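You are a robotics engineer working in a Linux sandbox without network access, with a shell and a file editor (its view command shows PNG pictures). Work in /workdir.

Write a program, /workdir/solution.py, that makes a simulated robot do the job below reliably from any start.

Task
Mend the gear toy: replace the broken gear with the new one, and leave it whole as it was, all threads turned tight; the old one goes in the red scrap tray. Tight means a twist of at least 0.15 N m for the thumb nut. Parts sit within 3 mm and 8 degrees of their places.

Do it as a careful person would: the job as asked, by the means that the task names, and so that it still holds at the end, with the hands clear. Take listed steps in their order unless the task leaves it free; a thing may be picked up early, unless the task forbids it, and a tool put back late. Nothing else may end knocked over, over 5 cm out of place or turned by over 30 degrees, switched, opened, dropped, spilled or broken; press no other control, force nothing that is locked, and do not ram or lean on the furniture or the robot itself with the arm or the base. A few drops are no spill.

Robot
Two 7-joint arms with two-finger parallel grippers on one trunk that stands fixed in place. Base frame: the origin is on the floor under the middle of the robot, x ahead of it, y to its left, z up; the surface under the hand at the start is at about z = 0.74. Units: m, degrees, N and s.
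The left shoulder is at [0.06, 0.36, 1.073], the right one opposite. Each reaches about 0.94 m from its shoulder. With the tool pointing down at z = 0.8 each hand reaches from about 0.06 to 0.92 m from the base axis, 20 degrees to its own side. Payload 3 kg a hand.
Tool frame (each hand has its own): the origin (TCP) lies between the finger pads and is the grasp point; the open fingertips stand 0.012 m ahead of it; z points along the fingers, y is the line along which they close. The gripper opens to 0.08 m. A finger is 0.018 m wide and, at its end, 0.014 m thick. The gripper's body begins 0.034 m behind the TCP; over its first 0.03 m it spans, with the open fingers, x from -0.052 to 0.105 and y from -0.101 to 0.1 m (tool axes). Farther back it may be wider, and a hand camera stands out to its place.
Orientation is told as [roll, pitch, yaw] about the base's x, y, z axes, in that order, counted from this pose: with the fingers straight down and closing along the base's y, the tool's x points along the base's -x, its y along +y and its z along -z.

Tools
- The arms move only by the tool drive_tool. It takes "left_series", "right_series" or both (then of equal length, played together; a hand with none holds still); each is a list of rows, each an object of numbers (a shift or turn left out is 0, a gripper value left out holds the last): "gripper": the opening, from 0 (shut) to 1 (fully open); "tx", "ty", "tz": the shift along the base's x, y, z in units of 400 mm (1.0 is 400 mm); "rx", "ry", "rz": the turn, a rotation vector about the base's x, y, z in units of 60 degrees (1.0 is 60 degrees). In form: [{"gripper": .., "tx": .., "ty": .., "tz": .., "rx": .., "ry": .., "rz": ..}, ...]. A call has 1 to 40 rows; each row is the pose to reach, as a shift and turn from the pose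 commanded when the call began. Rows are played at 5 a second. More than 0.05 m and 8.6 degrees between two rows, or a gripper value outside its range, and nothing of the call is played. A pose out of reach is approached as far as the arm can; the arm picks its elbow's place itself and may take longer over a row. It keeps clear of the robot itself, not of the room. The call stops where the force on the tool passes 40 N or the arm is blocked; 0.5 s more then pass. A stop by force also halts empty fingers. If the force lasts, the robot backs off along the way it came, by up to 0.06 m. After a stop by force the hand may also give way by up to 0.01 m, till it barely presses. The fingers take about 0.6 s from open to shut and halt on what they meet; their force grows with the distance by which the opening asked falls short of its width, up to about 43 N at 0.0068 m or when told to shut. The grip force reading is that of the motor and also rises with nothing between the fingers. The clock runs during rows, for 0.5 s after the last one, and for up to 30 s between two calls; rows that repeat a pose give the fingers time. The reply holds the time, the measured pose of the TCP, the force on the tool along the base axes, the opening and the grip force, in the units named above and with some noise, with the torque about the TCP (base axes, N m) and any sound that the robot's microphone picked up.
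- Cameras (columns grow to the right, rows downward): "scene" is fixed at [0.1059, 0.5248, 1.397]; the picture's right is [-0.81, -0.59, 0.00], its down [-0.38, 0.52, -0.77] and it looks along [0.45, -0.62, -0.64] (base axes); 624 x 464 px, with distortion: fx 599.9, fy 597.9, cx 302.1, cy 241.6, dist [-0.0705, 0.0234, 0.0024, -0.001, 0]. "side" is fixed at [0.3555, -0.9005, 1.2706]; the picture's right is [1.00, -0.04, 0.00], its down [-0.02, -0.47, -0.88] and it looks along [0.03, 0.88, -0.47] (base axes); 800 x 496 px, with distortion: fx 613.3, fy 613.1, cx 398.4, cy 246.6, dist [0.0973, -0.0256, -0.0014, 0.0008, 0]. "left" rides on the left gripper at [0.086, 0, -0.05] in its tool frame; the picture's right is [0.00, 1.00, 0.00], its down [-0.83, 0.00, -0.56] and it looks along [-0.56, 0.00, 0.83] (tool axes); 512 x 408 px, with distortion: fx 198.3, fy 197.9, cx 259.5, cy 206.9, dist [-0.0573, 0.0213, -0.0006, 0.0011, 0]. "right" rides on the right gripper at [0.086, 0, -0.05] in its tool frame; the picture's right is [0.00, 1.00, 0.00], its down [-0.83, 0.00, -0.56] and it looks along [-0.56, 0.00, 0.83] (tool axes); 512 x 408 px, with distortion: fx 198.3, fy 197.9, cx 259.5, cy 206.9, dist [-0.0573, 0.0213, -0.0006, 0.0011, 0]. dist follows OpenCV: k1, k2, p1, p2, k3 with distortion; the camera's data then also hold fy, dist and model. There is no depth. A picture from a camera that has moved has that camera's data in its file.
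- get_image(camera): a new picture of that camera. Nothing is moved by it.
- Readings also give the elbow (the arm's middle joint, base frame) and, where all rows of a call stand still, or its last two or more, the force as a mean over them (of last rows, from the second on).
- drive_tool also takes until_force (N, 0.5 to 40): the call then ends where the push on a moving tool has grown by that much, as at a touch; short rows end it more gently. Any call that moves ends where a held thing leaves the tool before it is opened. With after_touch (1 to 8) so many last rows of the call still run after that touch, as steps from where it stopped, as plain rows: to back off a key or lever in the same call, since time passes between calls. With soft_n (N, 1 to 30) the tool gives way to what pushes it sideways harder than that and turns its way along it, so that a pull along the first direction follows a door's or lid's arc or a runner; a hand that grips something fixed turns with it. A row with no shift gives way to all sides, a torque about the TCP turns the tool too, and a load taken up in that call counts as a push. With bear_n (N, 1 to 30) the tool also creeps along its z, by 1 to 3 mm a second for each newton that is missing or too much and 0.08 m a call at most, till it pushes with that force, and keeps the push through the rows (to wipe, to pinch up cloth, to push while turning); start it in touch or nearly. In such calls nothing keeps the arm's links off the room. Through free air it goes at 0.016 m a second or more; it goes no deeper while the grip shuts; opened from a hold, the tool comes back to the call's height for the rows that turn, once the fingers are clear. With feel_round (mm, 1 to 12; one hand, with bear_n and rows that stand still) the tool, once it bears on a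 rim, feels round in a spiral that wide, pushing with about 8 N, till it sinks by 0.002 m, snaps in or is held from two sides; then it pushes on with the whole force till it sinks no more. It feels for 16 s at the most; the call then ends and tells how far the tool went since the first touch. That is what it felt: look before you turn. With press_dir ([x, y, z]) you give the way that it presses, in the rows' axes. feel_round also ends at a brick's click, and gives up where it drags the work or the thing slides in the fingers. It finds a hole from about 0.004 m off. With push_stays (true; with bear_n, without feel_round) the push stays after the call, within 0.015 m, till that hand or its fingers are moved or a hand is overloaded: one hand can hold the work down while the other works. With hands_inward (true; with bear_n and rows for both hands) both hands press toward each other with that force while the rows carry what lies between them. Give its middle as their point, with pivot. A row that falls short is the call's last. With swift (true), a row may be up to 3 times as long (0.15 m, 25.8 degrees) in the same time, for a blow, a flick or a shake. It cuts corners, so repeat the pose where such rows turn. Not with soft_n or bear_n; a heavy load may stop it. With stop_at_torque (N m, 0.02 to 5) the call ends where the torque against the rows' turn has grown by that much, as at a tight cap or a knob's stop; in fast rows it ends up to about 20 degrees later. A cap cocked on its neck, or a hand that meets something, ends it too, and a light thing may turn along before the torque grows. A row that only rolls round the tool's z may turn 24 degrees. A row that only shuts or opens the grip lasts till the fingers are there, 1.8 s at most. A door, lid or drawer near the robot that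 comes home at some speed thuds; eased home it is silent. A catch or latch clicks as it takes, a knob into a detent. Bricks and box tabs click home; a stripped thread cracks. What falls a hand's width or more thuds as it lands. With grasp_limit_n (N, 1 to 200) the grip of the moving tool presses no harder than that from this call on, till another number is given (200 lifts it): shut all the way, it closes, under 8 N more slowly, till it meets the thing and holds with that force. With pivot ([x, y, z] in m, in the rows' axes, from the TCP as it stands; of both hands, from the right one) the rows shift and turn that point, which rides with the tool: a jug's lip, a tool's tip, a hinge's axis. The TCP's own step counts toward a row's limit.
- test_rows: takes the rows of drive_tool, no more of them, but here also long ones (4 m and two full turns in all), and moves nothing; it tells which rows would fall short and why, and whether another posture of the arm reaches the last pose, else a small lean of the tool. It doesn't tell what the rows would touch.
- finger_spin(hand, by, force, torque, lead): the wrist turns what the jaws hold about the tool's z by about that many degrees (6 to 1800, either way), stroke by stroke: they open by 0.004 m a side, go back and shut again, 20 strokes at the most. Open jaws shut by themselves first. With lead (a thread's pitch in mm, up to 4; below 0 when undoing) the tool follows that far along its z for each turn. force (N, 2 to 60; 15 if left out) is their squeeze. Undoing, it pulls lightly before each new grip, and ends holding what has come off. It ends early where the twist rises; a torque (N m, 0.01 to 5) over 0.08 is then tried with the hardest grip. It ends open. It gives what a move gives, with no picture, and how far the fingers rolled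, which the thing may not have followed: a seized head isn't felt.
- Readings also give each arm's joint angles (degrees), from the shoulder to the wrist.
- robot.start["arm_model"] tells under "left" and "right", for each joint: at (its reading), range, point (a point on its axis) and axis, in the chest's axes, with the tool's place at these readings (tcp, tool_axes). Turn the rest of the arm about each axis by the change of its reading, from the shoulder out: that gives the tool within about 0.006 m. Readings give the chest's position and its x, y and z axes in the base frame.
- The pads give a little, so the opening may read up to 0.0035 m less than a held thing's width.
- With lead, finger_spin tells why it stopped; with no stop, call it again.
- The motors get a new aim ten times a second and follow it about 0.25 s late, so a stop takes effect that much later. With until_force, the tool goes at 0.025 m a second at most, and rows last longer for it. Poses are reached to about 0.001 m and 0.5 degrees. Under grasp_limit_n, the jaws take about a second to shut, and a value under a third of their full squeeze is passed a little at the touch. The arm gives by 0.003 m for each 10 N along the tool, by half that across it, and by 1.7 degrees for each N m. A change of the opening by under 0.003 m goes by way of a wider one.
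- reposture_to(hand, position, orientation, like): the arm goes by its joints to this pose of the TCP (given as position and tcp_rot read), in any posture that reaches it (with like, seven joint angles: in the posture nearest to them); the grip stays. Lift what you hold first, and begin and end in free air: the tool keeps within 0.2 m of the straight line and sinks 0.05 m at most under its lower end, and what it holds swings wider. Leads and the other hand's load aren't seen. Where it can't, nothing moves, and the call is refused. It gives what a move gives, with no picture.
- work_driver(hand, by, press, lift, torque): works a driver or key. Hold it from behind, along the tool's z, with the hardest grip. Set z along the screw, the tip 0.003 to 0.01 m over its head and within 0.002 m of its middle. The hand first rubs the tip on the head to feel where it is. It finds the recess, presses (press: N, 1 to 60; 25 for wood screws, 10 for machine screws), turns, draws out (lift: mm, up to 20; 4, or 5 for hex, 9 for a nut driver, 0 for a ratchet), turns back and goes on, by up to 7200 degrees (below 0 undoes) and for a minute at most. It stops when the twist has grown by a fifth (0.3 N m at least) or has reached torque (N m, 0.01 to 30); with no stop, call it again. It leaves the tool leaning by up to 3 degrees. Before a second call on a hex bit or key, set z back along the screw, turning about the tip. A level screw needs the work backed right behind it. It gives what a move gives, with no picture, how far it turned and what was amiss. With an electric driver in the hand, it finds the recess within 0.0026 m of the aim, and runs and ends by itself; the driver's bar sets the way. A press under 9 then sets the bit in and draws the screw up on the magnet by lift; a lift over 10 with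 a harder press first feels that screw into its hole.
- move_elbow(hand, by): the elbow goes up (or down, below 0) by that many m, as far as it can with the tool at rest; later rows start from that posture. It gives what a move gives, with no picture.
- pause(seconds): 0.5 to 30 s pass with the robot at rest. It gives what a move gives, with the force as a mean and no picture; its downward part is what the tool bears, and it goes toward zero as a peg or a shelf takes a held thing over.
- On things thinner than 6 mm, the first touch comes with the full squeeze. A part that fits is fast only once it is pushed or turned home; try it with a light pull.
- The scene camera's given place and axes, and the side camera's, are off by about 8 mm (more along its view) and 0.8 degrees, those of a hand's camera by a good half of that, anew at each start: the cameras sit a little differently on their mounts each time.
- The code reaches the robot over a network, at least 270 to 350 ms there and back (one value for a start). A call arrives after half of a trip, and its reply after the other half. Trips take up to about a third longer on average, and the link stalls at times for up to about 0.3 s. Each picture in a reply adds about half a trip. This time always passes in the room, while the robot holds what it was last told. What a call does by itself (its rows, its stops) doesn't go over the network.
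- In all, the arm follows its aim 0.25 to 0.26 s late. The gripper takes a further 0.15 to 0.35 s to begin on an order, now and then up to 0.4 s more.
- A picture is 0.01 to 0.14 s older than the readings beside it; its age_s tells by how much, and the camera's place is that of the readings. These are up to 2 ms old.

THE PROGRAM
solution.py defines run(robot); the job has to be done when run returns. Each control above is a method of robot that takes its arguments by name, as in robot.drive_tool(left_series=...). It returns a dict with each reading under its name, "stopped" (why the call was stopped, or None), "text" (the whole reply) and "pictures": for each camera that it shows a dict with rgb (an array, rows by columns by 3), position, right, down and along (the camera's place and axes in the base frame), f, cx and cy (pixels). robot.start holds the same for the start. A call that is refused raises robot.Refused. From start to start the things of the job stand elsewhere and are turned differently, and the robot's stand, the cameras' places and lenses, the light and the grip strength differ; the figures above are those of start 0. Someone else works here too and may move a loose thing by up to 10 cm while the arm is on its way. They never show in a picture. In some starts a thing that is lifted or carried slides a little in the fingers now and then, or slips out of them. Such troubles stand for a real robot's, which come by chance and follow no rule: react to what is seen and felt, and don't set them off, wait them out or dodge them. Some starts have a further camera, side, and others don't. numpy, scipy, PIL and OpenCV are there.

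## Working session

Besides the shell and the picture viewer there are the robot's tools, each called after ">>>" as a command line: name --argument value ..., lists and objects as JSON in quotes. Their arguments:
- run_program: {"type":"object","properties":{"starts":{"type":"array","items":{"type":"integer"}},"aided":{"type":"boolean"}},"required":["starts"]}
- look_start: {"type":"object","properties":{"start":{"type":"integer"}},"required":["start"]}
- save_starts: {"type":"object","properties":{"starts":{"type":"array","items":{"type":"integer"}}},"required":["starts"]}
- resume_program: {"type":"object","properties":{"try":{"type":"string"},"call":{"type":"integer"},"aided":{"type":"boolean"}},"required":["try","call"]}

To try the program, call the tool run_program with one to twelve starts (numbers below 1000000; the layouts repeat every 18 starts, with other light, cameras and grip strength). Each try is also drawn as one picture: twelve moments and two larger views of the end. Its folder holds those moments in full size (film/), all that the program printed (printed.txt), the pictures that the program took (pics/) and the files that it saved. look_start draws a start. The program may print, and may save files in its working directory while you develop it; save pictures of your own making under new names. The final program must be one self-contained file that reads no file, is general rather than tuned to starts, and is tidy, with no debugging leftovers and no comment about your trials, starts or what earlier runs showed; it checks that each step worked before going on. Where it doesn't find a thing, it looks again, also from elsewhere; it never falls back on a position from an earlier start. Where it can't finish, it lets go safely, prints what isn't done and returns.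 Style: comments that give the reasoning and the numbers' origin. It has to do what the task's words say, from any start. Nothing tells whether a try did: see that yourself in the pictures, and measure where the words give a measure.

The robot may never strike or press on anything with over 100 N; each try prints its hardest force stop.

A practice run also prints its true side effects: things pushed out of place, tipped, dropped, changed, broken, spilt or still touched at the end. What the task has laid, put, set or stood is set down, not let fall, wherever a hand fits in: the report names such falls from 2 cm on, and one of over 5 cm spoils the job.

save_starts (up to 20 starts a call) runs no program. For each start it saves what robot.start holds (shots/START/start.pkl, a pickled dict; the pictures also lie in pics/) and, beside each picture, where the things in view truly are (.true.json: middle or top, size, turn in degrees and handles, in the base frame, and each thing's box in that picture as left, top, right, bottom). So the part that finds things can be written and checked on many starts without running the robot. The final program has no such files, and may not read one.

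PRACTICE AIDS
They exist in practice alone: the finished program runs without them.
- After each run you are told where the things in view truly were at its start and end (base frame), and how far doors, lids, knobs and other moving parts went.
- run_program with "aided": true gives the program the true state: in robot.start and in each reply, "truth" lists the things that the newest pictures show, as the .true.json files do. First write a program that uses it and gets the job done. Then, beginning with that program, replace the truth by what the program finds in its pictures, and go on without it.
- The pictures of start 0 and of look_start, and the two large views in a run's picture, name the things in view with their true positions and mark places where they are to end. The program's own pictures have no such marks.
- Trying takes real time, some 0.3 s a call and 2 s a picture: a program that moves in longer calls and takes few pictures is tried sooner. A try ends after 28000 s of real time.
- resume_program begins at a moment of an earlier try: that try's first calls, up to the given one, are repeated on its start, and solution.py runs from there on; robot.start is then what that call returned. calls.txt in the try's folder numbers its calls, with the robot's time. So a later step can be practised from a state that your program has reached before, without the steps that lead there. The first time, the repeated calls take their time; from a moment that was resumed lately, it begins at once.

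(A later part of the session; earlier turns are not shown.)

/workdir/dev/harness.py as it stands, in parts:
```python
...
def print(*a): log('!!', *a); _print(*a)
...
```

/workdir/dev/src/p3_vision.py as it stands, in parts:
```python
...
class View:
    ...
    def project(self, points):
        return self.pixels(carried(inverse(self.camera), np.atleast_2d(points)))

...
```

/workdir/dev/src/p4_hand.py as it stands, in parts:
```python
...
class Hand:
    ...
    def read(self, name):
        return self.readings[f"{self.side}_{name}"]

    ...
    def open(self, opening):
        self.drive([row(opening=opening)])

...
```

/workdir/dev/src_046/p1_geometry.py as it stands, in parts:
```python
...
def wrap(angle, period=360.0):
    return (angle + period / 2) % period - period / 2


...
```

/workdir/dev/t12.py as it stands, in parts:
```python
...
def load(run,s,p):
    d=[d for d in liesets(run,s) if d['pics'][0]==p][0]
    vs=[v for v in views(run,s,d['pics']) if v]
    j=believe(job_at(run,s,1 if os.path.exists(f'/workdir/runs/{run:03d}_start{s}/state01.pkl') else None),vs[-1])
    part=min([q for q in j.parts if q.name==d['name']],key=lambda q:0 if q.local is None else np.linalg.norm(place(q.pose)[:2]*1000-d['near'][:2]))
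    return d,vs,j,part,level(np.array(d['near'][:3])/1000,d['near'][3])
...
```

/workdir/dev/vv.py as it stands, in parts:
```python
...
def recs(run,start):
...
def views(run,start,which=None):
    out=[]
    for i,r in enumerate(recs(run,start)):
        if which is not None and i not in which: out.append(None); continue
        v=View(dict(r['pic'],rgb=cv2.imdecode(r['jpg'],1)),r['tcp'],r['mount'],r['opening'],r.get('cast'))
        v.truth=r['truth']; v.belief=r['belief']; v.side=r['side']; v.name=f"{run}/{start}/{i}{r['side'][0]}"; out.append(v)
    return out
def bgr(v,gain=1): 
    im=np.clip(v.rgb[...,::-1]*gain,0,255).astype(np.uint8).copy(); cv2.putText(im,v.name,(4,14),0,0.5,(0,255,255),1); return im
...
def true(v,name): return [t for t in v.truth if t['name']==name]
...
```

```bash
cd /workdir; cat dev/harness.py | head -120; cat dev/vv.py; python3 - <<'E'
exec(open('/workdir/dev/vv.py').read())
for run,st in ((48,207),(48,209)):
    vs=views(run,st,None) if False else None
E
```

```text
# ======================= development harness (not in the final file) =======================
import resource, pickle, time, os, traceback
_LOG = open('log.txt', 'w'); _REC = []; _N = [0]; _TR = [None]; _JOB = [None]
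def log(*a): _LOG.write(' '.join(str(x) for x in a) + '\n'); _LOG.flush()
def _p(T): return '(%.1f %.1f %.1f y%.1f t%.1f)' % (*(place(T) * 1000), heading(T), tilt(T))
_NAMES = {'toy': 'gear toy base', 'scrap tray': 'red scrap tray', 'cover': 'gear cover'}
def _truth(name, near):
    c = [t for t in (_TR[0] or []) if t['name'] == _NAMES.get(name, name) and 'centre' in t]
    if not c: return ''
    t = min(c, key=lambda t: np.linalg.norm(np.array(t['centre'][:2]) - near[:2]))
    return 'TRUE %s y%s t%s z%s' % (t['centre'][:2], t['yaw'], t['tilt'], t['foot_top_z'])
class _Robot:
    def __init__(s, r): s.r = r; s.start = r.start; s.Refused = r.Refused
    def __getattr__(s, name):
        def call(**kw):
            rep = getattr(s.r, name)(**kw); _N[0] += 1
            if name == 'get_image':
                _TR[0] = rep.get('truth'); log('#%d pic%d %s' % (_N[0], len(_REC), kw['camera']))
            elif name == 'reposture_to': log('#%d' % _N[0], 'reposture', kw['hand'], rep[kw['hand'] + '_position'])
            elif name == 'drive_tool':
                n = 'left' if 'left_series' in kw else 'right'; rows = kw[n + '_series']
                o = {k: v for k, v in kw.items() if 'series' not in k and k != 'press_dir'}
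                extra = [l[:230] for l in rep['text'].split('\n') if l and not l.startswith(('stops so far', 'left_', 'right_', 'chest', 'clock', 'left joints', 'right joints'))]
                log('#%d %.0fs %s x%d' % (_N[0], rep['clock'], n[0], len(rows)), rep[n + '_position'], rep[n + '_tcp_rot'], 'w', rep[n + '_grip_width'], 'F', rep.get(n + '_mean force', rep[n + '_force']), 'Tz', rep[n + '_ft_torque'][2],
                    'j', [round(rep[n + '_joint angles'][k]) for k in (0, 1, 2, 3, 6)] + [round(rep[n + '_elbow'][2] * 100)], o or '', extra or '')
            return rep
        return call
_look = Hand.look
def _look2(s):
    pic = s.robot.get_image(camera=s.side)['pictures'][s.side]; v = View(pic, place(s.pose), s.mount, s.width, s.cast); v.index = len(_REC)
    rec = dict(pic={k: x for k, x in pic.items() if k != 'rgb'}, jpg=cv2.imencode('.png', np.asarray(pic['rgb']))[1], tcp=place(s.pose), mount=s.mount, opening=s.width, cast=s.cast, side=s.side, truth=_TR[0], call=_N[0],
               belief={(t.name, i): (t.pose, getattr(t.carrier, 'name', getattr(t.carrier, 'side', None))) for i, t in enumerate(_JOB[0].things())})
    _REC.append(1)
    with open('views.pkl', 'ab') as f: pickle.dump(rec, f)
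    return v
Hand.look = _look2
_fit = fit; _LAST = [None]
def fit(*a, **k):
    r = _fit(*a, **k); _LAST[0] = r; return r
def _wrap(cls, name, after):
    f = getattr(cls, name)
    def g(s, *a, **k):
        pre = after(s, a, None, None); r = f(s, *a, **k); after(s, a, r, pre if pre is not None else 0); return r
    setattr(cls, name, g)
def _m(s, a, r, pre):
    t = a[1]
    if pre is None: _SH.clear(); return t.pose
    d = inverse(pre) @ t.pose
    log('   measure', t.name, r, ' '.join('%.2f' % x for x in _SH), _p(t.pose), 'change', _p(d), _truth(t.name, place(t.pose)))
_SH = []; _settle = settle
def settle(*a):
    r = _settle(*a); _SH.append(r[0]); return r
_wrap(Bench, 'measure', _m); _wrap(Bench, 'refine', _m)
def _h(s, a, r, pre):
    t = s.held_by(a[0])
    if pre is None: _SH.clear(); return t.local
    log('   hold', t.name, 'share %.2f' % max(_SH), 'in tool', np.round(place(t.local) * 1000, 1), 'was', np.round(place(pre) * 1000, 1), 'turned', np.round(turn_between(pre, t.local), 1), _p(t.pose), _truth(t.name, place(t.pose)))
_wrap(Bench, 'check_hold', _h)
def _r(s, a, r, pre):
    if pre is not None: log('   recognise', a[1].name, r, _p(a[1].pose) + _truth(a[1].name, place(a[1].pose)) if r else '')
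_wrap(Bench, 'recognise', _r)
def _c(s, a, r, pre):
    if pre is not None:
        k = inverse(NOMINAL_MOUNT) @ a[0].mount
        log('   mount', np.round(np.r_[place(k) / MM, turn_between(np.eye(4), k)], 2), _p(s.toy.pose), _truth('toy', place(s.toy.pose)))
_wrap(Bench, 'calibrate', _c)
def _l(s, a, r, pre):
    if pre is None: _SH.clear(); return 1
    log('   lie', a[1].name, ' '.join('%.2f' % x for x in _SH[-7:]), '-> %.2f' % r[0], _p(r[1]), 'near', _p(a[2]), _truth(a[1].name, place(a[2])))
_wrap(Bench, 'lie_of', _l)
def _g(s, a, r, pre):
    if pre is not None: log('   grip', a[0].name, r[0].side, 'lean part %.0f world %.0f h %.0f w %.0f resid %.0f' % (tool_lean(r[1]), tool_lean(a[0].pose @ r[1]), 1000 * carried(r[1], (0, 0, PAD))[2], a[0].width * 1000, tilt(a[0].stance(r[1]))), 'awk %.1f' % s.awkwardness(r[0], a[0].pose @ r[1], a[0].opening, s.obstacles(but=a[0])))
_wrap(Bench, 'best_grip', _g)
_print = print
def print(*a): log('!!', *a); _print(*a)
def run(robot):
    R = _Robot(robot); first = 0
    global RESUME
    if 'arm_model' in robot.start and robot.start['clock'] < 0.1: RESUME = None
    if RESUME:
        RESUME = min(RESUME.split(','), key=lambda f: abs(pickle.load(open(f, 'rb'))[1]['readings']['clock'] - robot.start.get('clock', 0)))
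        log('resume', RESUME, robot.start.get('clock'), list(robot.start))
        first, job, N = pickle.load(open(RESUME, 'rb')); _N[0] = N
        pickle.dump(pickle.load(open(os.path.join(os.path.dirname(RESUME), 'start.pkl'), 'rb')), open('start.pkl', 'wb'))
        R.start = pickle.load(open(os.path.join(os.path.dirname(RESUME), 'start.pkl'), 'rb'))
    else:
        pickle.dump({k: v for k, v in robot.start.items()}, open('start.pkl', 'wb'))
    fresh = Job(R); _JOB[0] = fresh
    if RESUME: _restore(fresh, job)
    job = fresh; steps = job.steps(); t0 = time.time()
    try:
        for index, (name, *step) in enumerate(steps):
            if index < first: continue
            if index >= STOP: break
            if 'HOOK' in globals() and HOOK(job, index): break
            log('==', index, name, 'call', _N[0], 'real %.0f cpu %.0f' % (time.time() - t0, time.process_time()))
            pickle.dump((index, _state(job), _N[0]), open('state%02d.pkl' % index, 'wb'))
            try: job.attempt(*step)
            except Trouble as e:
                print('GAVE UP at', index, name, e); return
        print('DONE', job.hands[0].readings['clock'], 'real %.0f cpu %.0f mem %d' % (time.time() - t0, time.process_time(), resource.getrusage(0).ru_maxrss / 1000))
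    except Exception:
        print(traceback.format_exc()[-900:])
def _all(j): return [j.toy, j.tray] + j.parts
def _state(j):
    every = _all(j) + j.hands
    return dict(things=[({k: v for k, v in vars(t).items() if k not in ('carrier', 'shape', 'skin')}, every.index(t.carrier) if t.carrier else None) for t in _all(j)],
                mounts=[h.mount for h in j.hands], casts=[h.cast for h in j.hands], readings={k: v for k, v in j.hands[0].readings.items() if k not in ('pictures', 'arm_model')}, table=j.table and vars(j.table))
def _restore(j, st):
    every = _all(j) + j.hands
    for t, (d, c) in zip(_all(j), st['things']):
        t.local = d['local']; t.carrier = None if c is None else every[c]
        if 'seat' in d: t.seat = d['seat']
    for h, m in zip(j.hands, st['mounts']): h.mount = m
    for h, c in zip(j.hands, st.get('casts', [None, None])): h.cast = c
    j.hands[0].readings.update(st['readings'])
    if st['table']:
        j.table = Table.__new__(Table); vars(j.table).update(st['table']); j.table.heights = np.where(distances_to(j.table.mat) < 0.004, MAT, TABLE)
# load all sources and the views of a run
import glob,pickle,json,os,time
for _f in sorted(glob.glob('/workdir/dev/src/p*.py')): exec(open(_f).read())
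_vt=open('/workdir/dev/vt.py').read()
exec(_vt[_vt.index('def overlay'):])
def recs(run,start):
    out=[]
    with open(f'/workdir/runs/{run:03d}_start{start}/views.pkl','rb') as f:
        while True:
            try: out.append(pickle.load(f))
            except EOFError: break
    if out and 'tcp' not in out[0]:
        import re
        last={}
        for l in open(f'/workdir/runs/{run:03d}_start{start}/log.txt'):
            m=re.match(r'#\d+ (?:\d+s|reposture) ([lr])\w* (?:x\d+ )?(\[.*?\])',l)
            if m: last[m[1]]=np.array(eval(m[2]))
            m=re.match(r'#\d+ pic(\d+) ([lr])',l)
            if m: r=out[int(m[1])]; r['old']=place(camera_of(r['pic'])@inverse(NOMINAL_MOUNT))-r['offset']; r['tcp']=last.get(m[2],r['old'])
    return out
def views(run,start,which=None):
    out=[]
    for i,r in enumerate(recs(run,start)):
        if which is not None and i not in which: out.append(None); continue
        v=View(dict(r['pic'],rgb=cv2.imdecode(r['jpg'],1)),r['tcp'],r['mount'],r['opening'],r.get('cast'))
        v.truth=r['truth']; v.belief=r['belief']; v.side=r['side']; v.name=f"{run}/{start}/{i}{r['side'][0]}"; out.append(v)
    return out
def bgr(v,gain=1): 
    im=np.clip(v.rgb[...,::-1]*gain,0,255).astype(np.uint8).copy(); cv2.putText(im,v.name,(4,14),0,0.5,(0,255,255),1); return im
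class Dummy:
    def __init__(s,run,start): s.start=pickle.load(open(f'/workdir/runs/{run:03d}_start{start}/start.pkl','rb'))
def job_at(run,start,step=None):
    j=Job(Dummy(run,start))
    if step is not None:
        h=open('/workdir/dev/harness.py').read(); exec(h[h.index('def _all(j)'):],globals())
        _restore(j,pickle.load(open(f'/workdir/runs/{run:03d}_start{start}/state{step:02d}.pkl','rb'))[1])
    return j
def believe(j,v):
    """set the job's things as they were believed when the view was taken"""
    pool=[j.toy,j.tray]+j.parts; used=[]
    for h in j.hands:
        if h.side==v.side:
            j.hands[0].readings[h.side+'_position']=place(v.tool); j.hands[0].readings[h.side+'_tcp_rot']=Rotation.from_matrix((v.tool@FINGERS_DOWN)[:3,:3]).as_euler('xyz',degrees=True)
    for (n,i),(T,c) in v.belief.items():
        t=next(t for t in pool if t.name==n and t not in used); used.append(t)
        t.put(T,{'toy':j.toy,'scrap tray':j.tray,'left':j.hands[0],'right':j.hands[1],None:None}[c])
    return j
def true(v,name): return [t for t in v.truth if t['name']==name]
def true_toy(v):
    a,b=[np.array(t['centre']) for t in true(v,'thumb nut')]; t=true(v,'gear toy base')[0]
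    y=np.degrees(np.arctan2(*(b-a)[1::-1])); y=t['yaw']+wrap(y-t['yaw'],180)
    c=(a+b+np.array(t['centre']))/3
    return level((c[0],c[1],MAT),(y+t['yaw'])/2)
exec(_vt[_vt.index('def offset_of'):_vt.index('ST15=')])
def true_toy(v):
    """least squares over all parts that sit in the toy"""
    t=true(v,'gear toy base')
    if not t or t[0]['tilt']>0: return None
    t=t[0]; c=np.array(t['centre'][:2]); d=np.array([np.cos(np.radians(t['yaw'])),np.sin(np.radians(t['yaw']))]); U=[0];P=[c]
    for n,us in (('crank gear',[-.042]),('flower gear',[.042]),('thumb nut',[-.084,.084]),('new gear',[0]),('gear cover',[0])):
        for x in true(v,n):
            for u in us:
                if np.linalg.norm(np.array(x['centre'][:2])-c-u*d)<0.0015 and x['centre'][2]<0.803 and (n!='gear cover'): U.append(u);P.append(x['centre'][:2])
    U=np.array(U);P=np.array(P); y=t['yaw']
    if np.ptp(U)>0.1:
        k=np.polyfit(U,P,1)[0]; y=(y+y+wrap(np.degrees(np.arctan2(k[1],k[0]))-y))/2
    d=np.array([np.cos(np.radians(y)),np.sin(np.radians(y))])
    return level((*(P-np.outer(U,d)).mean(0),MAT),y)
RUNS=[(37,15),(37,11),(38,15)]+[(39,s) for s in (0,1,2,3,5,6,9,10)]
def stepviews(run,s):
    """pic index -> (step, text lines after it)"""
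    import re
    out={};step=None;i=None
    for l in open(f'/workdir/runs/{run:03d}_start{s}/log.txt'):
        if l.startswith('=='): step=int(l.split()[1])
        m=re.match(r'#\d+ pic(\d+)',l)
        if m: i=int(m[1]); out[i]=[step,'']
        elif l.startswith('   ') and i is not None: out[i][1]+=l
    return out
```

```bash
cd /workdir; cat dev/src/p2_shapes.py; sed -n 1,400p dev/src/p3_vision.py
```

```text
# ---------------------------------------------------------------------------
# The things, as unions of convex solids. Sizes are in mm, measured in pictures
# and between the fingers. Each thing's origin is the middle of its underside.
# The toy's x runs from the crank's end to the flower's end.
# ---------------------------------------------------------------------------

def ring(radius, z, x=0.0, y=0.0, corners=24):
    angle = np.arange(corners) * 2 * np.pi / corners
    return np.c_[x + radius * np.cos(angle), y + radius * np.sin(angle), np.full(corners, z)]


def lathe(profile, x=0.0, y=0.0):
    """A round solid from pairs of radius and height."""
    return np.vstack([ring(radius, z, x, y) for radius, z in profile]) * MM


def rod(radius, bottom, top, x=0.0, y=0.0):
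    return lathe([(radius, bottom), (radius, top)], x, y)


def block(xs, ys, zs):
    return np.array(list(itertools.product(xs, ys, zs))) * MM


def slab(length, width, corner, profile):
    """A plate with round corners; the profile gives pairs of inset and height."""
    return np.vstack([lathe([(corner - inset, z) for inset, z in profile],
                            i * (length / 2 - corner), j * (width / 2 - corner))
                      for i in (-1, 1) for j in (-1, 1)])


def ellipsoid(radii, centre):
    steps = np.radians(np.arange(-90, 91, 22.5))
    ball = np.vstack([ring(np.cos(a), np.sin(a), corners=16) for a in steps])
    return (ball * radii + centre) * MM


def around(solid, count):
    return [carried(turn(z=360 * k / count), solid) for k in range(count)]


def toothed(count, root, tip, half_widths):
    """A gear's disc with one tooth along x; the widths are at its root, middle and tip."""
    radii = (root - 1, (root + tip) / 2, tip)
    tooth = np.vstack([block([r], [-half, half], [0, 5.6]) for r, half in zip(radii, half_widths)])
    return [rod(root, 0, 5.6)] + around(tooth, count)


def moved(shape, pose, colour=True):
    """The shape at another pose; without colour it only hides what is behind it."""
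    return [(name if colour else None, [carried(pose, solid) for solid in solids])
            for name, solids in shape]


def solids_of(shape):
    return [solid for _, solids in shape for solid in solids]


def small_gear(colour):
    return [(colour, toothed(12, 14.6, 20.2, (2.27, 2.12, 1.05))
             + [rod(6.3, 0, 21), rod(5.1, 0, 29), lathe([(3.5, 0), (3.5, 38.4), (2.5, 39.4)])])]


def big_gear(colour):
    return [(colour, toothed(16, 20.1, 26.3, (2.24, 1.61, 0.72)) + [rod(8.6, 0, 20)])]


# A shape lists (colour, solids) from the bottom up, so that later ones hide earlier ones.
BASE = [("green", [slab(209.3, 99.2, 3.8, [(1.1, -0.3), (0, 2.4), (0, 14), (1.1, 16.7),
                                           (3.8, 17.8)])]),
        (None, [solid for x in (-84, 84) for solid in (rod(9, 17, 41, x), rod(3, 41, 56, x))])]
COVER = [("clear", [block([-100, 100], [-26.7, 26.7], [0, 4])]
          + [block([-55, 55], [side * 24.2, side * 26.7], [0, 11]) for side in (-1, 1)])]
NUT = [("black", [lathe([(9.5, 0.4), (12.65, 3), (12.65, 13.2)])])]
CRANK = [("red", [rod(10.7, 0.4, 25.6), block([0, 31.4], [-6.5, 6.5], [20.5, 25])]),
         ("yellow", [lathe([(6, 25.5), (7.45, 37), (7.15, 41.5), (5, 44)], 25)])]
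FLOWER = [("pink", [rod(7, 0, 21)] + around(ellipsoid([13.2, 13.6, 4.7], [21.5, 0, 21]), 5)),
          ("yellow", [lathe([(10.4, 23.2), (10.6, 31.6), (10.3, 35.4), (8.4, 37.6)])])]
TRAY = [("red", [block([-58, 58], [-48, 48], [0, 4])]
         + [block([-58, 58], [side * 46, side * 49], [0, 24]) for side in (-1, 1)]
         + [block([side * 56, side * 59], [-48, 48], [0, 24]) for side in (-1, 1)])]


def pads(opening):
    """The black finger pads in the tool frame: a block each, with a round boss inside."""
    half = opening / MM / 2
    boss = lathe([(6.4, half), (7.5, half + 1.85)], y=6)[:, [0, 2, 1]]
    pad = block([-10.7, 8.4], [half + 0.85, half + 9.45], [-4.2, 9.95])
    return [("black", [solid * [1, side, 1] for solid in (pad, boss) for side in (-1, 1)])]


def finger_solids(opening):
    """Pads and links in the tool frame, a little larger than they are."""
    half = opening / MM / 2
    solids = []
    for side in (-1, 1):
        pad = block([-10, 10], [side * (half - 0.5), side * (half + 16)], [-12, 13.5])
        link = np.vstack([block([-11, 11], [side * (half + 4), side * (half + 17)], [-4]),
                          block([-20, 20], [side * (half + 10), side * (half + 50)], [-34])])
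        solids += [pad, link]
    return solids


# ---------------------------------------------------------------------------
# Seeing: a thing is found by its colour, and its outline is then fitted to
# the edges in the picture.
# ---------------------------------------------------------------------------

# The hand camera in the tool frame, as the task gives it; its columns are right, down, along.
NOMINAL_MOUNT = shift(0.086, 0, -0.05) @ np.array(
    [[0, -0.8268, -0.5625, 0], [1, 0, 0, 0], [0, -0.5625, 0.8268, 0], [0, 0, 0, 1]])

# Hues as (log red/green, log blue/green), which shadows hardly change, and their spread:
# one for both, or one for each. A picture's colour cast is first taken out by the mat's hue.
MAT_HUE = np.array([-0.19, 0.01])
HUES = {"green": (-0.70, -0.55, 0.28), "red": (1.05, -0.05, 0.40), "pink": (0.43, 0.27, 0.24),
        "orange": (0.57, -0.85, 0.22, 0.60), "yellow": (0.22, -1.25, 0.24, 0.38),
        "blue": (-0.70, 0.80, 0.45), "cream": (0.0, -0.13, 0.12), "wood": (0.17, -0.50, 0.17),
        "mat": (*MAT_HUE, 0.075), "clear": (-0.14, 0.078, 0.08, 0.05),
        "black": (-0.10, 0.10, 0.095)}

# Maps of the table from above cover all that the hands can reach on it.
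CELL = 2.5 * MM
CELLS = np.dstack(np.meshgrid(np.arange(0.15, 0.95, CELL), np.arange(-0.8, 0.65, CELL),
                              indexing="ij"))


def cells_near(pose, radius):
    return np.linalg.norm(CELLS - place(pose)[:2], axis=2) < radius


def cells_of(points):
    """The indices of the cells under these points."""
    indices = np.round((points[..., :2] - CELLS[0, 0]) / CELL).astype(int)
    return tuple(np.moveaxis(np.clip(indices, 0, np.array(CELLS.shape[:2]) - 1), -1, 0))


def distances_to(mask):
    return cv2.distanceTransform(np.uint8(mask == 0), cv2.DIST_L2, 5) * CELL


def hues(rgb, blur):
    logs = np.log(cv2.GaussianBlur(rgb, (0, 0), blur) + 4)
    return logs[..., ::2] - logs[..., 1:2]


def camera_of(picture):
    """The camera's pose as a picture states it."""
    camera = shift(*picture["position"])
    axes = np.transpose([picture["right"], picture["down"], picture["along"]])
    camera[:3, :3] = Rotation.from_matrix(axes).as_matrix()
    return camera


class View:
    """One picture of a hand camera, with the tool's pose when it was taken."""

    HAND_ROW = 352  # the gripper's body fills the rows from here on

    def __init__(self, picture, tcp, mount, opening, cast):
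        # The picture tells the hand's turn more finely than the readings, but not its place.
        self.tool = camera_of(picture) @ inverse(NOMINAL_MOUNT)
        self.tool[:3, 3] = tcp
        self.mount = mount
        self.opening = opening
        self.focal = np.array([picture["f"], picture.get("fy", picture["f"])])
        self.centre = np.array([picture["cx"], picture["cy"]])
        self.dist = np.array(picture.get("dist", np.zeros(5)), float)
        self.raw = np.asarray(picture["rgb"], np.float32)
        self.balance(cast)

    def balance(self, usual):
        """Take out the colour cast: the commonest hue near the mat's is made equal to it.

        Once the camera's usual cast is known, the search keeps near it, as the floor's hue
        is only 0.1 off the mat's.
        """
        centre, width = (np.zeros(2), 0.3) if usual is None else (usual, 0.06)
        near = hues(self.raw, 1.5)[:self.HAND_ROW:3, ::3].reshape(-1, 2) - MAT_HUE - centre
        counts, edges, _ = np.histogram2d(*near.T, bins=40, range=[[-width, width]] * 2)
        counts = cv2.GaussianBlur(counts, (0, 0), 0.25 / width)
        peak = np.array(np.unravel_index(counts.argmax(), counts.shape))
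        self.cast = centre + (edges[peak] + width / 40) * (0 < peak.min() and peak.max() < 39)
        self.rgb = self.raw * np.exp(-np.float32([self.cast[0], 0, self.cast[1]]))
        self.maps = {}

    @property
    def camera(self):
        return self.tool @ self.mount

    def pixels(self, points):
        """Where points that are given in the camera's frame show."""
        x, y = (points[:, :2] / np.maximum(points[:, 2:], 0.005)).T
        k1, k2, p1, p2, k3 = self.dist
        r2 = np.minimum(x * x + y * y, 4)  # the lens formula only holds within the picture
        radial = 1 + r2 * (k1 + r2 * (k2 + r2 * k3))
        bent = np.c_[x * radial + 2 * p1 * x * y + p2 * (r2 + 2 * x * x),
                     y * radial + 2 * p2 * x * y + p1 * (r2 + 2 * y * y)]
        return bent * self.focal + self.centre

    def project(self, points):
        return self.pixels(carried(inverse(self.camera), np.atleast_2d(points)))

    def inside(self, pixels, margin=4):
        return ((pixels >= margin).all(1) & (pixels[:, 0] < self.rgb.shape[1] - margin)
                & (pixels[:, 1] < self.HAND_ROW - margin))

    def likeness(self, colour):
        """For each pixel, from 0 to 1, how much it looks like this colour."""
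        if colour not in self.maps:
            red, blue, *spread = HUES[colour]
            # A hue that differs only faintly from its neighbours needs more smoothing.
            away = (hues(self.rgb, 0.6 if spread[0] > 0.1 else 1.2) - [red, blue]) / spread
            self.maps[colour] = np.float32(1 / (1 + (away ** 2).sum(2) ** 2))
        return self.maps[colour]

    def covered(self, solids):
        """The pixels that these solids, given in the base frame, and the hand itself cover."""
        mask = np.zeros(self.rgb.shape[:2], np.uint8)
        mask[self.HAND_ROW:] = 1
        fingers = [carried(self.tool, solid) for solid in finger_solids(self.opening)]
        for solid in list(solids) + fingers:
            points = carried(inverse(self.camera), solid)
            if points[:, 2].max() > 0.02:
                corners = np.clip(self.pixels(self.rim(points, 4)), -2000, 2000)
                cv2.fillPoly(mask, [np.round(corners).astype(np.int32)], 1)
        return cv2.dilate(mask, np.ones((5, 5), np.uint8)) > 0

    def from_above(self, colour, height, hidden, cells):
        """The likeness to a colour for each cell at this height; nan where it isn't seen."""
        points = np.dstack([cells, np.full(cells.shape[:2], height)]).reshape(-1, 3)
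        pixels = np.float32(self.project(points).reshape(cells.shape))
        like = np.where(self.covered(hidden), np.float32("nan"), self.likeness(colour))
        return cv2.remap(like, np.clip(pixels, -9, 999), None, cv2.INTER_LINEAR,
                         borderValue=float("nan"))

    def overlap(self, shape, pose):
        """How many more of the pixels that a shape would cover have its colours than haven't."""
        to_camera = inverse(self.camera) @ pose
        solids = [(rank, carried(to_camera, solid))
                  for rank, (_, solids) in enumerate(shape, 1) for solid in solids]
        ranks = np.zeros(self.rgb.shape[:2], np.uint8)
        for rank, points in sorted(solids, key=lambda entry: -entry[1][:, 2].mean()):
            corners = np.round(np.clip(self.pixels(points), -2000, 2000) * 16).astype(np.int32)
            cv2.fillConvexPoly(ranks, cv2.convexHull(corners), rank, shift=4)
        return sum(float((self.likeness(colour)[ranks == rank] - 0.35).sum())
                   for rank, (colour, _) in enumerate(shape, 1))

    def rim(self, points, spacing):
        """Points along the outline of one convex solid; all in the camera's frame."""
        if points[:, 2].min() < 0.005:
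            points = np.c_[points[:, :2], np.maximum(points[:, 2], 0.005)]
        flat = (points[:, :2] / points[:, 2:] * self.focal).astype(np.float32)
        order = cv2.convexHull(flat, returnPoints=False)[:, 0]
        order = np.append(order, order[0])
        way = np.r_[0, np.cumsum(np.linalg.norm(np.diff(flat[order], axis=0), axis=1))]
        at = np.linspace(0, way[-1], int(np.clip(way[-1] / spacing, 8, 1500)), endpoint=False)
        # Equal steps in the picture are equal steps of point / depth and of 1 / depth.
        ends = np.c_[points[order, :2], np.ones(len(order))] / points[order, 2:]
        steps = np.transpose([np.interp(at, way, column) for column in ends.T])
        return np.c_[steps[:, :2], np.ones(len(at))] / steps[:, 2:]

    def outline(self, shape, pose, spacing=2.0, behind_fingers=True):
        """Per colour, the shape's visible edge: points in its frame, pixels, outward normals."""
        to_camera = inverse(self.camera) @ pose
        layers = [(colour, [carried(to_camera, solid) for solid in solids])
                  for colour, solids in shape]
        if behind_fingers:
            layers.append((None, [carried(inverse(self.mount), solid)
                                  for solid in finger_solids(self.opening)]))
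        height, width = self.rgb.shape[:2]
        ranks = np.zeros((2 * height, 2 * width), np.uint8)
        rims = []
        for rank, (colour, solids) in enumerate(layers, 1):
            for solid in solids:
                if solid[:, 2].max() < 0.02:
                    continue
                points = self.rim(solid, spacing)
                pixels = self.pixels(points)
                corners = np.round(np.clip(pixels, -2000, 2000) * 32).astype(np.int32)
                cv2.fillPoly(ranks, [corners], rank, shift=4)
                if colour:
                    along = np.roll(pixels, -1, 0) - np.roll(pixels, 1, 0)
                    normals = along[:, ::-1] * [1, -1]
                    normals /= np.linalg.norm(normals, axis=1, keepdims=True) + 1e-9
                    rims.append((rank, np.c_[points, pixels, normals][self.inside(pixels)]))
        edges = []
        for rank, (colour, _) in enumerate(layers, 1):
            rows = [part for owner, part in rims if owner == rank and len(part)]
            if not rows:
                continue
            rows = np.vstack(rows)
            at = [ranks[tuple(np.round(2 * (rows[:, 3:5] + step * rows[:, 5:])).astype(int).T[::-1])]
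                  for step in (-1.0, 1.0, 2.5)]
            rows = rows[(at[0] == rank) & (at[1] < rank) & (at[2] < rank)]
            points = carried(inverse(to_camera), rows[:, :3])
            if colour == "green":
                # Seen at a grazing angle the base's sides look grey, so their feet are left out.
                brows = self.pixels(carried(to_camera, np.maximum(points, [-1, -1, 14 * MM])))
                side = ((rows[:, 3:5] - brows) * rows[:, 5:]).sum(1)
                plain = (side < 0.3) | (side > 5)
                rows, points = rows[plain], points[plain]
            if len(rows):
                edges.append((colour, points, rows[:, 3:5], rows[:, 5:]))
        return edges

    def edge_offsets(self, colour, pixels, normals, reach):
        """How far along each normal the colour really ends, and how clearly (0 to 1)."""
        steps = np.arange(-reach - 4, reach + 4.1, 0.5)
        grid = (pixels[:, None] + steps[:, None] * normals[:, None]).astype(np.float32)
        like, rgb = (cv2.remap(image, grid[..., 0], grid[..., 1], cv2.INTER_LINEAR,
                               borderMode=cv2.BORDER_REPLICATE)
                     for image in (self.likeness(colour), self.rgb))
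        if colour == "black":
            # Its unlit sides have no hue to speak of, so each halving of the light counts too.
            like = 0.4 * like - 0.7 * np.log2(rgb.mean(2) + 4)
        middle = np.arange(8, len(steps) - 8)
        drop = sum(like[:, middle - k] - like[:, middle + k] for k in (2, 3, 4)) / 3
        best = np.argmax(drop * (1 - 0.3 * (steps[middle] / reach) ** 2), axis=1)
        each = np.arange(len(pixels))
        near = rgb[each[:, None], middle[best][:, None] + np.arange(-8, 9)]
        if colour == "black":
            amount = -near.sum(2)
        else:
            # Blur mixes colours linearly. The part of the inner colour that the outer one
            # lacks therefore falls fastest at the true edge, whatever the shadows there.
            inner, outer = near[:, 3:6].mean(1), near[:, 12:15].mean(1) + 1
            outer /= np.linalg.norm(outer, axis=1, keepdims=True)
            own = inner - outer * (inner * outer).sum(1, keepdims=True)
            amount = np.einsum("ijk,ik->ij", near, own)
        slope = amount[:, :-2] - amount[:, 2:]
        slope = slope[:, :-2] + 2 * slope[:, 1:-1] + slope[:, 2:]
        peak = 3 + np.argmax(slope[:, 3:10], axis=1)
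        before, top, after = (slope[each, peak + k] for k in (-1, 0, 1))
        fine = np.clip((after - before) / np.maximum(4 * top - 2 * before - 2 * after, 1e-6), -1, 1)
        return steps[middle[best]] + 0.5 * (peak - 6 + fine), np.clip(drop[each, best], 0, 1)


def nudged(pose, change):
    """The pose moved in its own frame by a shift in mm and a turn in degrees."""
    return pose @ shift(*change[:3] * MM) @ turn(*change[3:6])


ON_SURFACE = (30, 30, 0, 0, 0, 30)  # spread in mm and degrees of a thing that can only slide
MOUNT_SPREAD = (4, 4, 4, 0.5, 0.5, 0.5)  # the task's figures for a hand camera


def fit(views, shape, pose, spread=ON_SURFACE, reaches=(8, 5, 3, 2), calibrate=False):
    """Fit a shape's pose to the edges in the views, looking for them within ever fewer pixels.

    With calibrate, the camera's mount is fitted too, and the finger pads then count as well.
    Gives the pose and the share of the outline that lies on a clear edge.
    """
    spread = np.array(tuple(spread) + (MOUNT_SPREAD if calibrate else (0,) * 6), float)
    free = np.flatnonzero(spread)
    change = np.zeros(12)
    if calibrate:
        known = inverse(NOMINAL_MOUNT) @ views[0].mount
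        change[6:] = np.r_[place(known) / MM, turn_between(np.eye(4), known)]
    for reach in reaches:
        found = []
        for view in views:
            edges = [(False, *edge) for edge in view.outline(shape, nudged(pose, change))]
            if calibrate and reach <= 5:
                edges += [(True, *edge) for edge in
                          view.outline(pads(view.opening), view.tool, behind_fingers=False)]
            for own, colour, points, pixels, normals in edges:
                offsets, clearness = view.edge_offsets(colour, pixels, normals, reach)
                found.append((view, own, points, pixels + offsets[:, None] * normals, normals,
                              clearness))
        if sum(len(edge[2]) for edge in found) < 12:
            return pose, 0.0
        clear = np.clip((np.concatenate([edge[-1] for edge in found]) - 0.1) / 0.25, 0, 1)

        def misses(trial):
            lengths = []
            for view, own, points, seen, normals, _ in found:
                mount = nudged(NOMINAL_MOUNT, trial[6:]) if calibrate else view.mount
                frame = inverse(view.tool @ mount) @ (view.tool if own else nudged(pose, trial))
                lengths.append(((view.pixels(carried(frame, points)) - seen) * normals).sum(1))
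            return np.concatenate(lengths)

        miss = misses(change)
        slopes = np.transpose([(misses(change + 0.01 * np.eye(12)[k]) - miss) / 0.01 for k in free])
        step = np.zeros(len(free))
        for width in (0.6, 0.4, 0.3, 0.25, 0.25):
            left = miss + slopes @ step
            weights = clear / (1 + (left / (width * reach)) ** 2) ** 2
            weighted = slopes.T * weights
            step = -np.linalg.solve(weighted @ slopes + np.diag(spread[free] ** -2.0),
                                    weighted @ miss + change[free] / spread[free] ** 2)
        change[free] += step
        if calibrate:
            for view in views:
                view.mount = nudged(NOMINAL_MOUNT, change[6:])
    # Each of the first two freedoms is judged by the edges that face its way: the long sides
    # of a thing still fit when it has been pushed along them.
    facing = slopes[:, :2] ** 2 / (np.sum(slopes[:, :2] ** 2, axis=1, keepdims=True) + 1e-9)
    good = clear * (np.abs(miss + slopes @ step) < 1.0)
    return nudged(pose, change), float(np.min(good @ facing / (facing.sum(0) + 2)))


def settle(views, shape, pose, spread):
    """Fit until the pose stays, and give (share, pose); a fit that wanders on has found nothing."""
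    for _ in range(4):
        last = pose
        pose, share = fit(views, shape, last, spread)
        if alike(last, pose, 2.5 * MM, 4):
            return share, pose
    return 0.0, pose


def from_above(views, colour, height, hidden, cells=CELLS):
    """The mean likeness over the views that see each cell; nan where none does."""
    maps = np.array([view.from_above(colour, height, hidden, cells) for view in views])
    count = np.isfinite(maps).sum(0)
    return np.where(count > 0, np.nansum(maps, 0) / np.maximum(count, 1), np.nan)


def footprint(solids, size):
    """The cells that the solids cover from above, in a square round the origin."""
    mask = np.zeros((size, size), np.uint8)
    for solid in solids:
        corners = np.round((solid[:, 1::-1] / CELL + size // 2) * 16).astype(np.int32)
        cv2.fillConvexPoly(mask, cv2.convexHull(corners), 1, shift=4)
    return mask


def likely_poses(views, shape, height, period, area, hidden, count=3):
    """Where in an area the colours of a shape that stands level match best, as (match, pose)."""
    posed = moved(shape, shift(z=height))
    size = 2 * int(max(np.hypot(*solid[:, :2].T).max()
                       for _, solids in posed for solid in solids) / CELL) + 11
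    window = tuple(slice(max(at.min() - size // 2, 0), at.max() + size // 2)
                   for at in np.nonzero(area))
    cells, area = CELLS[window], area[window]
    maps = [colour and np.float32(np.nan_to_num(
        from_above(views, colour, np.vstack(solids)[:, 2].mean(), hidden, cells), nan=0.1))
        for colour, solids in posed]
    yaws = np.linspace(0, period, int(np.ceil(period / 10)), endpoint=False)
    scores = np.zeros((len(yaws), *area.shape), np.float32)
    for score, yaw in zip(scores, yaws):
        masks = [footprint(solids, size) for _, solids in moved(posed, turn(z=yaw))]
        total = 0
        for k, like in enumerate(maps):
            inner = masks[k] > sum(masks[k + 1:])
            if like is None or not inner.any():
                continue
            # A colour has to be there within its outline and missing in a band round it.
            band = cv2.dilate(masks[k], np.ones((9, 9), np.uint8)) > masks[k]
            weight = np.sqrt(inner.sum())
            score += weight * cv2.filter2D(like, -1, inner / inner.sum() - band / band.sum())
            total += weight
        score *= area / total
    found = []
    for _ in range(count):
        k, i, j = np.unravel_index(scores.argmax(), scores.shape)
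        found.append((float(scores[k, i, j]), level((*cells[i, j], height), yaws[k])))
        similar = np.abs(wrap(yaws - yaws[k], period)) < 25
        scores[similar, max(i - 8, 0):i + 9, max(j - 8, 0):j + 9] = 0
    return found


def tumbled_poses(views, shape, period, near, hidden, count=6):
    """Poses near a point, any way up, where a shape's colours match best in several views."""
    def overlap(pose):
        return sum(view.overlap(shape, pose @ shift(*-middle)) for view in views)

    hulls = [ConvexHull(solid) for solid in solids_of(shape)]
    middle = np.average([hull.points.mean(0) for hull in hulls], 0, [hull.area for hull in hulls])
    # Its middle is where the lines of sight to the middles of its colour patches meet.
    points = near + np.mgrid[-60:61:3, -60:61:3, -6:100:3].reshape(3, -1).T * MM
    agreement = np.ones(len(points))
    blur = 1200 * np.linalg.norm(np.vstack(solids_of(shape)) - middle, axis=1).mean()  # pixels
    for view in views:
        like = np.max([view.likeness(colour) for colour, _ in shape], axis=0)
        like = cv2.GaussianBlur(like * ~view.covered(hidden), (0, 0), blur)
        pixels = np.clip(view.project(points)[:, ::-1], 0, np.array(like.shape) - 1)
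        agreement *= like[tuple(np.round(pixels).astype(int).T)] + 0.02
    poses = [level(points[agreement.argmax()], towards) @ turn(y=angle) @ turn(z=spin)
             for angle in np.arange(0, 181, 22.5)
             for towards in np.linspace(0, 360, int(14 * np.sin(np.radians(angle))) + 1, False)
             for spin in np.arange(0, period or 1, 24)]
    found = []
    for pose in sorted(poses, key=overlap, reverse=True)[:count]:
        for steps in np.outer((1, 1, 0.5), (5, 5, 5, 12, 12, 12)):
            for change in np.diag(steps):
                pose = max((nudged(pose, way * change) for way in (0, -1, 1)), key=overlap)
        found.append(pose @ shift(*-middle))
    return found
```

```bash
cd /workdir; python3 - <<'E'
exec(open('/workdir/dev/vv.py').read())
vs=views(48,207,(41,42,43,46))
ims=[]
for i in (41,42,43,46):
    v=vs[i]
    t=true(v,'crank')[0]; print(i,t, [ (x['name'],x['yaw']) for x in v.truth if 'gear' in x['name']])
    p=v.project(np.array(t['centre']))[0].astype(int)
    im=bgr(v,1.6)
    x0=np.clip(p[0]-80,0,512-160); y0=np.clip(p[1]-80,0,408-160)
    ims.append(cv2.resize(im[y0:y0+160,x0:x0+160],None,fx=2.5,fy=2.5,interpolation=cv2.INTER_CUBIC))
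cv2.imwrite('dev/a.png',np.hstack(ims))
E
grep -h "snap" runs/048_start209/log.txt | cut -c1-300; grep -h -B1 -A3 "snap" runs/04[568]_start*/log.txt | grep snap | awk '{print $0}' | grep -o "{'until_force': [0-9]*}\|bear_n[^,]*" | sort | uniq -c
```

```text
41 {'name': 'crank', 'centre': [0.429, -0.034, 0.771], 'size': [0.044, 0.022, 0.044], 'yaw': -70.0, 'tilt': 0, 'foot_top_z': [0.749, 0.793]} [('gear toy base', -71.0), ('crank gear', -55.0), ('flower gear', -56.0), ('new gear', 64.0), ('gear cover', -71.0), ('broken gear', -59.0), ('gear toy leaflet', -74.0)]
42 {'name': 'crank', 'centre': [0.47, -0.2, 0.837], 'size': [0.044, 0.022, 0.044], 'yaw': -61.0, 'tilt': 18, 'foot_top_z': [0.809, 0.865]} [('gear toy base', -71.0), ('crank gear', -55.0), ('flower gear', -56.0), ('new gear', 64.0), ('gear cover', -71.0), ('broken gear', -59.0), ('gear toy leaflet', -74.0)]
43 {'name': 'crank', 'centre': [0.469, -0.196, 0.82], 'size': [0.044, 0.022, 0.044], 'yaw': -60.0, 'tilt': 0, 'foot_top_z': [0.798, 0.842]} [('gear toy base', -71.0), ('crank gear', -54.0), ('flower gear', -56.0), ('new gear', 64.0), ('gear cover', -71.0), ('broken gear', -59.0), ('gear toy leaflet', -74.0)]
46 {'name': 'crank', 'centre': [0.469, -0.196, 0.82], 'size': [0.044, 0.022, 0.044], 'yaw': -60.0, 'tilt': 0, 'foot_top_z': [0.798, 0.842]} [('gear toy base', -71.0), ('crank gear', -54.0), ('flower gear', -56.0), ('new gear', 64.0), ('gear cover', -71.0), ('broken gear', -59.0), ('gear toy leaflet', -74.0)]
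#382 862s l x14 [0.369, -0.2153, 0.8165] [0.1, 0.6, -72.7] w 0.0212 F [0.4, 0.6, 0.9] Tz 0.01 j [34, 44, 30, 101, 7, 125] {'until_force': 18} ['heard: snap', "stopped in row 6 (left hand): the force on the tool changed by as much as was asked; the commanded pose now lies on the row's line, as far al
#404 903s r x9 [0.3779, -0.2984, 0.8365] [-0.5, 0.4, 90.7] w 0.0199 F [0.9, 0.0, 0.1] Tz 0.01 j [6, -4, 5, 170, -79, 139] {'until_force': 4} ['heard: snap', "stopped in row 9 (right hand): the force on the tool changed by as much as was asked; the commanded pose now lies on the row's line, as far al
      1 bear_n': 5} ['heard: snap']
     16 {'until_force': 18}
     44 {'until_force': 4}
```

View /workdir/dev/a.png

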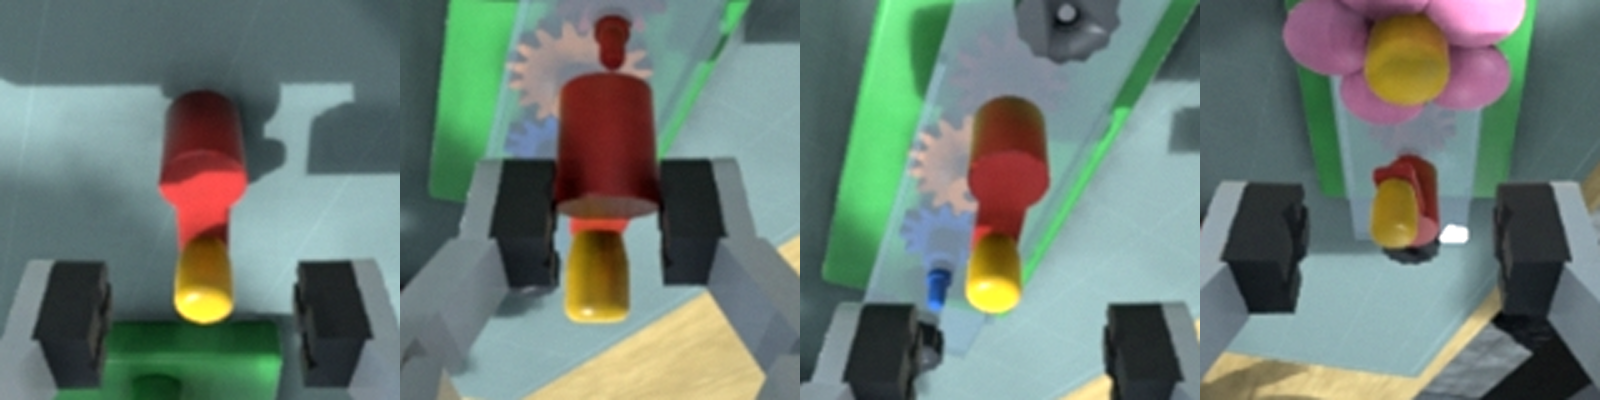

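```bash
cd /workdir; python3 - <<'E'
exec(open('/workdir/dev/vv.py').read())
import glob,re
for d in sorted(glob.glob('runs/04[5689]_start*')):
    run,st=map(int,re.findall(r'\d+',d))
    try: R=recs(run,st)
    except Exception as e: continue
    def g(r,n):
        t=[t for t in (r['truth'] or []) if t['name']==n]; return t[0] if t else None
    out=[]
    for rs in (R[2:8],R[-3:][::-1]):
        o={}
        for n in ('crank','crank gear','flower wheel','flower gear'):
            t=next((g(r,n) for r in rs if g(r,n)),None); o[n]=t
        if all(o.values()):
            out.append('c-g %4.0f f-g %4.0f z %.3f %.3f'%(wrap(o['crank']['yaw']-o['crank gear']['yaw']),wrap(o['flower wheel']['yaw']-o['flower gear']['yaw']),o['crank']['foot_top_z'][0],o['flower wheel']['foot_top_z'][0]))
    print(run,st,' | '.join(out))
E
grep -n "heard" runs/048_start209/printed.txt | head -3; python3 - <<'E'
import pickle
st=pickle.load(open('/workdir/runs/048_start209/state13.pkl','rb'))[1]['readings']
print([k for k in st]); print(st['text'][-400:])
E
grep -ho "heard: [^']*" runs/04*/log.txt | sort | uniq -c
```

```text
45 36 c-g    0 f-g    0 z 0.797 0.797 | c-g    1 f-g    1 z 0.797 0.797
45 39 c-g    0 f-g    0 z 0.797 0.797 | c-g    1 f-g   -2 z 0.797 0.797
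45 40 c-g    0 f-g    0 z 0.797 0.797 | c-g    1 f-g    0 z 0.797 0.797
45 42 c-g    0 f-g    0 z 0.797 0.797 | c-g    1 f-g    0 z 0.797 0.797
45 43 c-g    0 f-g    0 z 0.797 0.797 | c-g    2 f-g    2 z 0.797 0.797
45 44 c-g    0 f-g    0 z 0.797 0.797 | c-g    4 f-g    4 z 0.797 0.797
45 47 c-g    0 f-g    0 z 0.797 0.797 | c-g    0 f-g    0 z 0.797 0.797
45 48 c-g    0 f-g    0 z 0.797 0.797 | c-g    2 f-g    2 z 0.797 0.797
45 49 c-g    0 f-g    0 z 0.797 0.797 | c-g    1 f-g    1 z 0.797 0.797
45 50 c-g    0 f-g    0 z 0.797 0.797 | c-g    0 f-g   -1 z 0.797 0.797
45 51 c-g    0 f-g    0 z 0.797 0.797 | c-g    3 f-g    0 z 0.797 0.797
45 53 c-g    0 f-g    0 z 0.797 0.797 | c-g   -3 f-g    1 z 0.797 0.797
46 108 c-g    0 f-g    0 z 0.797 0.797 | c-g    1 f-g    0 z 0.797 0.797
46 109 c-g    0 f-g    0 z 0.797 0.797 | c-g   -3 f-g   -3 z 0.797 0.797
46 112 c-g    0 f-g    0 z 0.797 0.797 | c-g    1 f-g   -1 z 0.797 0.797
46 114 c-g    0 f-g    0 z 0.797 0.797 | c-g    1 f-g    2 z 0.797 0.797
46 115 c-g    0 f-g    0 z 0.797 0.797 | c-g  -44 f-g   14 z 0.749 0.749
46 118 c-g    0 f-g    0 z 0.797 0.797 | c-g    2 f-g    1 z 0.797 0.797
46 119 c-g    0 f-g    0 z 0.797 0.797 | c-g -149 f-g   -1 z 0.733 0.749
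46 120 c-g    0 f-g    0 z 0.797 0.797 | c-g    2 f-g    1 z 0.797 0.797
46 122 c-g    0 f-g    0 z 0.797 0.797 | c-g   -1 f-g   -1 z 0.797 0.797
46 123 c-g    0 f-g    0 z 0.797 0.797 | c-g    0 f-g    0 z 0.797 0.797
46 124 c-g    0 f-g    0 z 0.797 0.797 | c-g    1 f-g    0 z 0.797 0.797
46 125 c-g    0 f-g    0 z 0.797 0.797 | c-g   -8 f-g   -7 z 0.797 0.797
48 115 c-g    0 f-g    0 z 0.797 0.797 | c-g    0 f-g   -1 z 0.797 0.797
48 119 c-g    0 f-g    0 z 0.797 0.797 | c-g    1 f-g    0 z 0.797 0.797
48 201 c-g    0 f-g    0 z 0.797 0.797 | c-g    0 f-g    1 z 0.797 0.797
48 203 c-g    0 f-g    0 z 0.797 0.797 | c-g    1 f-g    2 z 0.797 0.797
48 204 c-g    0 f-g    0 z 0.797 0.797 | c-g  -13 f-g   12 z 0.733 0.749
48 207 c-g    0 f-g    0 z 0.797 0.797 | c-g   -6 f-g    1 z 0.798 0.797
48 209 c-g    0 f-g    0 z 0.797 0.797 | c-g    1 f-g   -1 z 0.797 0.797
48 211 c-g    0 f-g    0 z 0.797 0.797 | c-g   -1 f-g    1 z 0.797 0.797
48 213 c-g    0 f-g    0 z 0.797 0.797 | c-g    4 f-g    1 z 0.797 0.797
48 215 c-g    0 f-g    0 z 0.797 0.797 | c-g    2 f-g    1 z 0.797 0.797
['stopped', 'text', 'clock', 'left_position', 'left_tcp_rot', 'left_force', 'left_ft_torque', 'left_grip_width', 'left_grip_force', 'left_joint angles', 'left_elbow', 'right_position', 'right_tcp_rot', 'right_force', 'right_ft_torque', 'right_grip_width', 'right_grip_force', 'right_joint angles', 'right_elbow', 'chest position', 'chest axes', 'truth', "left joints allow a turn about the tool's z of", "right joints allow a turn about the tool's z of", 'stopped in row 5 (left hand)', 'left_mean force', 'left_still pressing with', 'right_mean force', 'heard', 'stopped in row 5 (right hand)', 'stopped in row 4 (right hand)', 'right_still pressing with', 'stopped in row 2 (right hand)', 'stopped in row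 10 (right hand)', 'stopped in row 6 (right hand)', 'stopped in row 11 (right hand)', 'stopped in row 6 (left hand)', 'stopped in row 4 (left hand)', 'stopped in row 3 (left hand)', 'stopped in row 9 (right hand)', 'stopped in row 3 (right hand)']
: [-0.5, 0.4, 90.7]
right_force: [0.0, 0.1, 0.5]
right_ft_torque: [-0.01, 0.0, 0.0]
right_grip_width: 0.0378
right_grip_force: 0.1
right_joint angles: [7.2, -15.7, 4.6, 170.2, 1.7, 25.1, -80.6]
right_elbow: [0.0544, -0.3556, 1.3975]
right joints allow a turn about the tool's z of: [240.0, -170.0]
chest position: [0.0, -0.0001, 1.0731]
chest axes: [[1.0, 0.0, 0.0], [0.0, 1.0, 0.0], [0.0, 0.0, 1.0]]
    152 heard: pop
    102 heard: snap
      2 heard: thud
```

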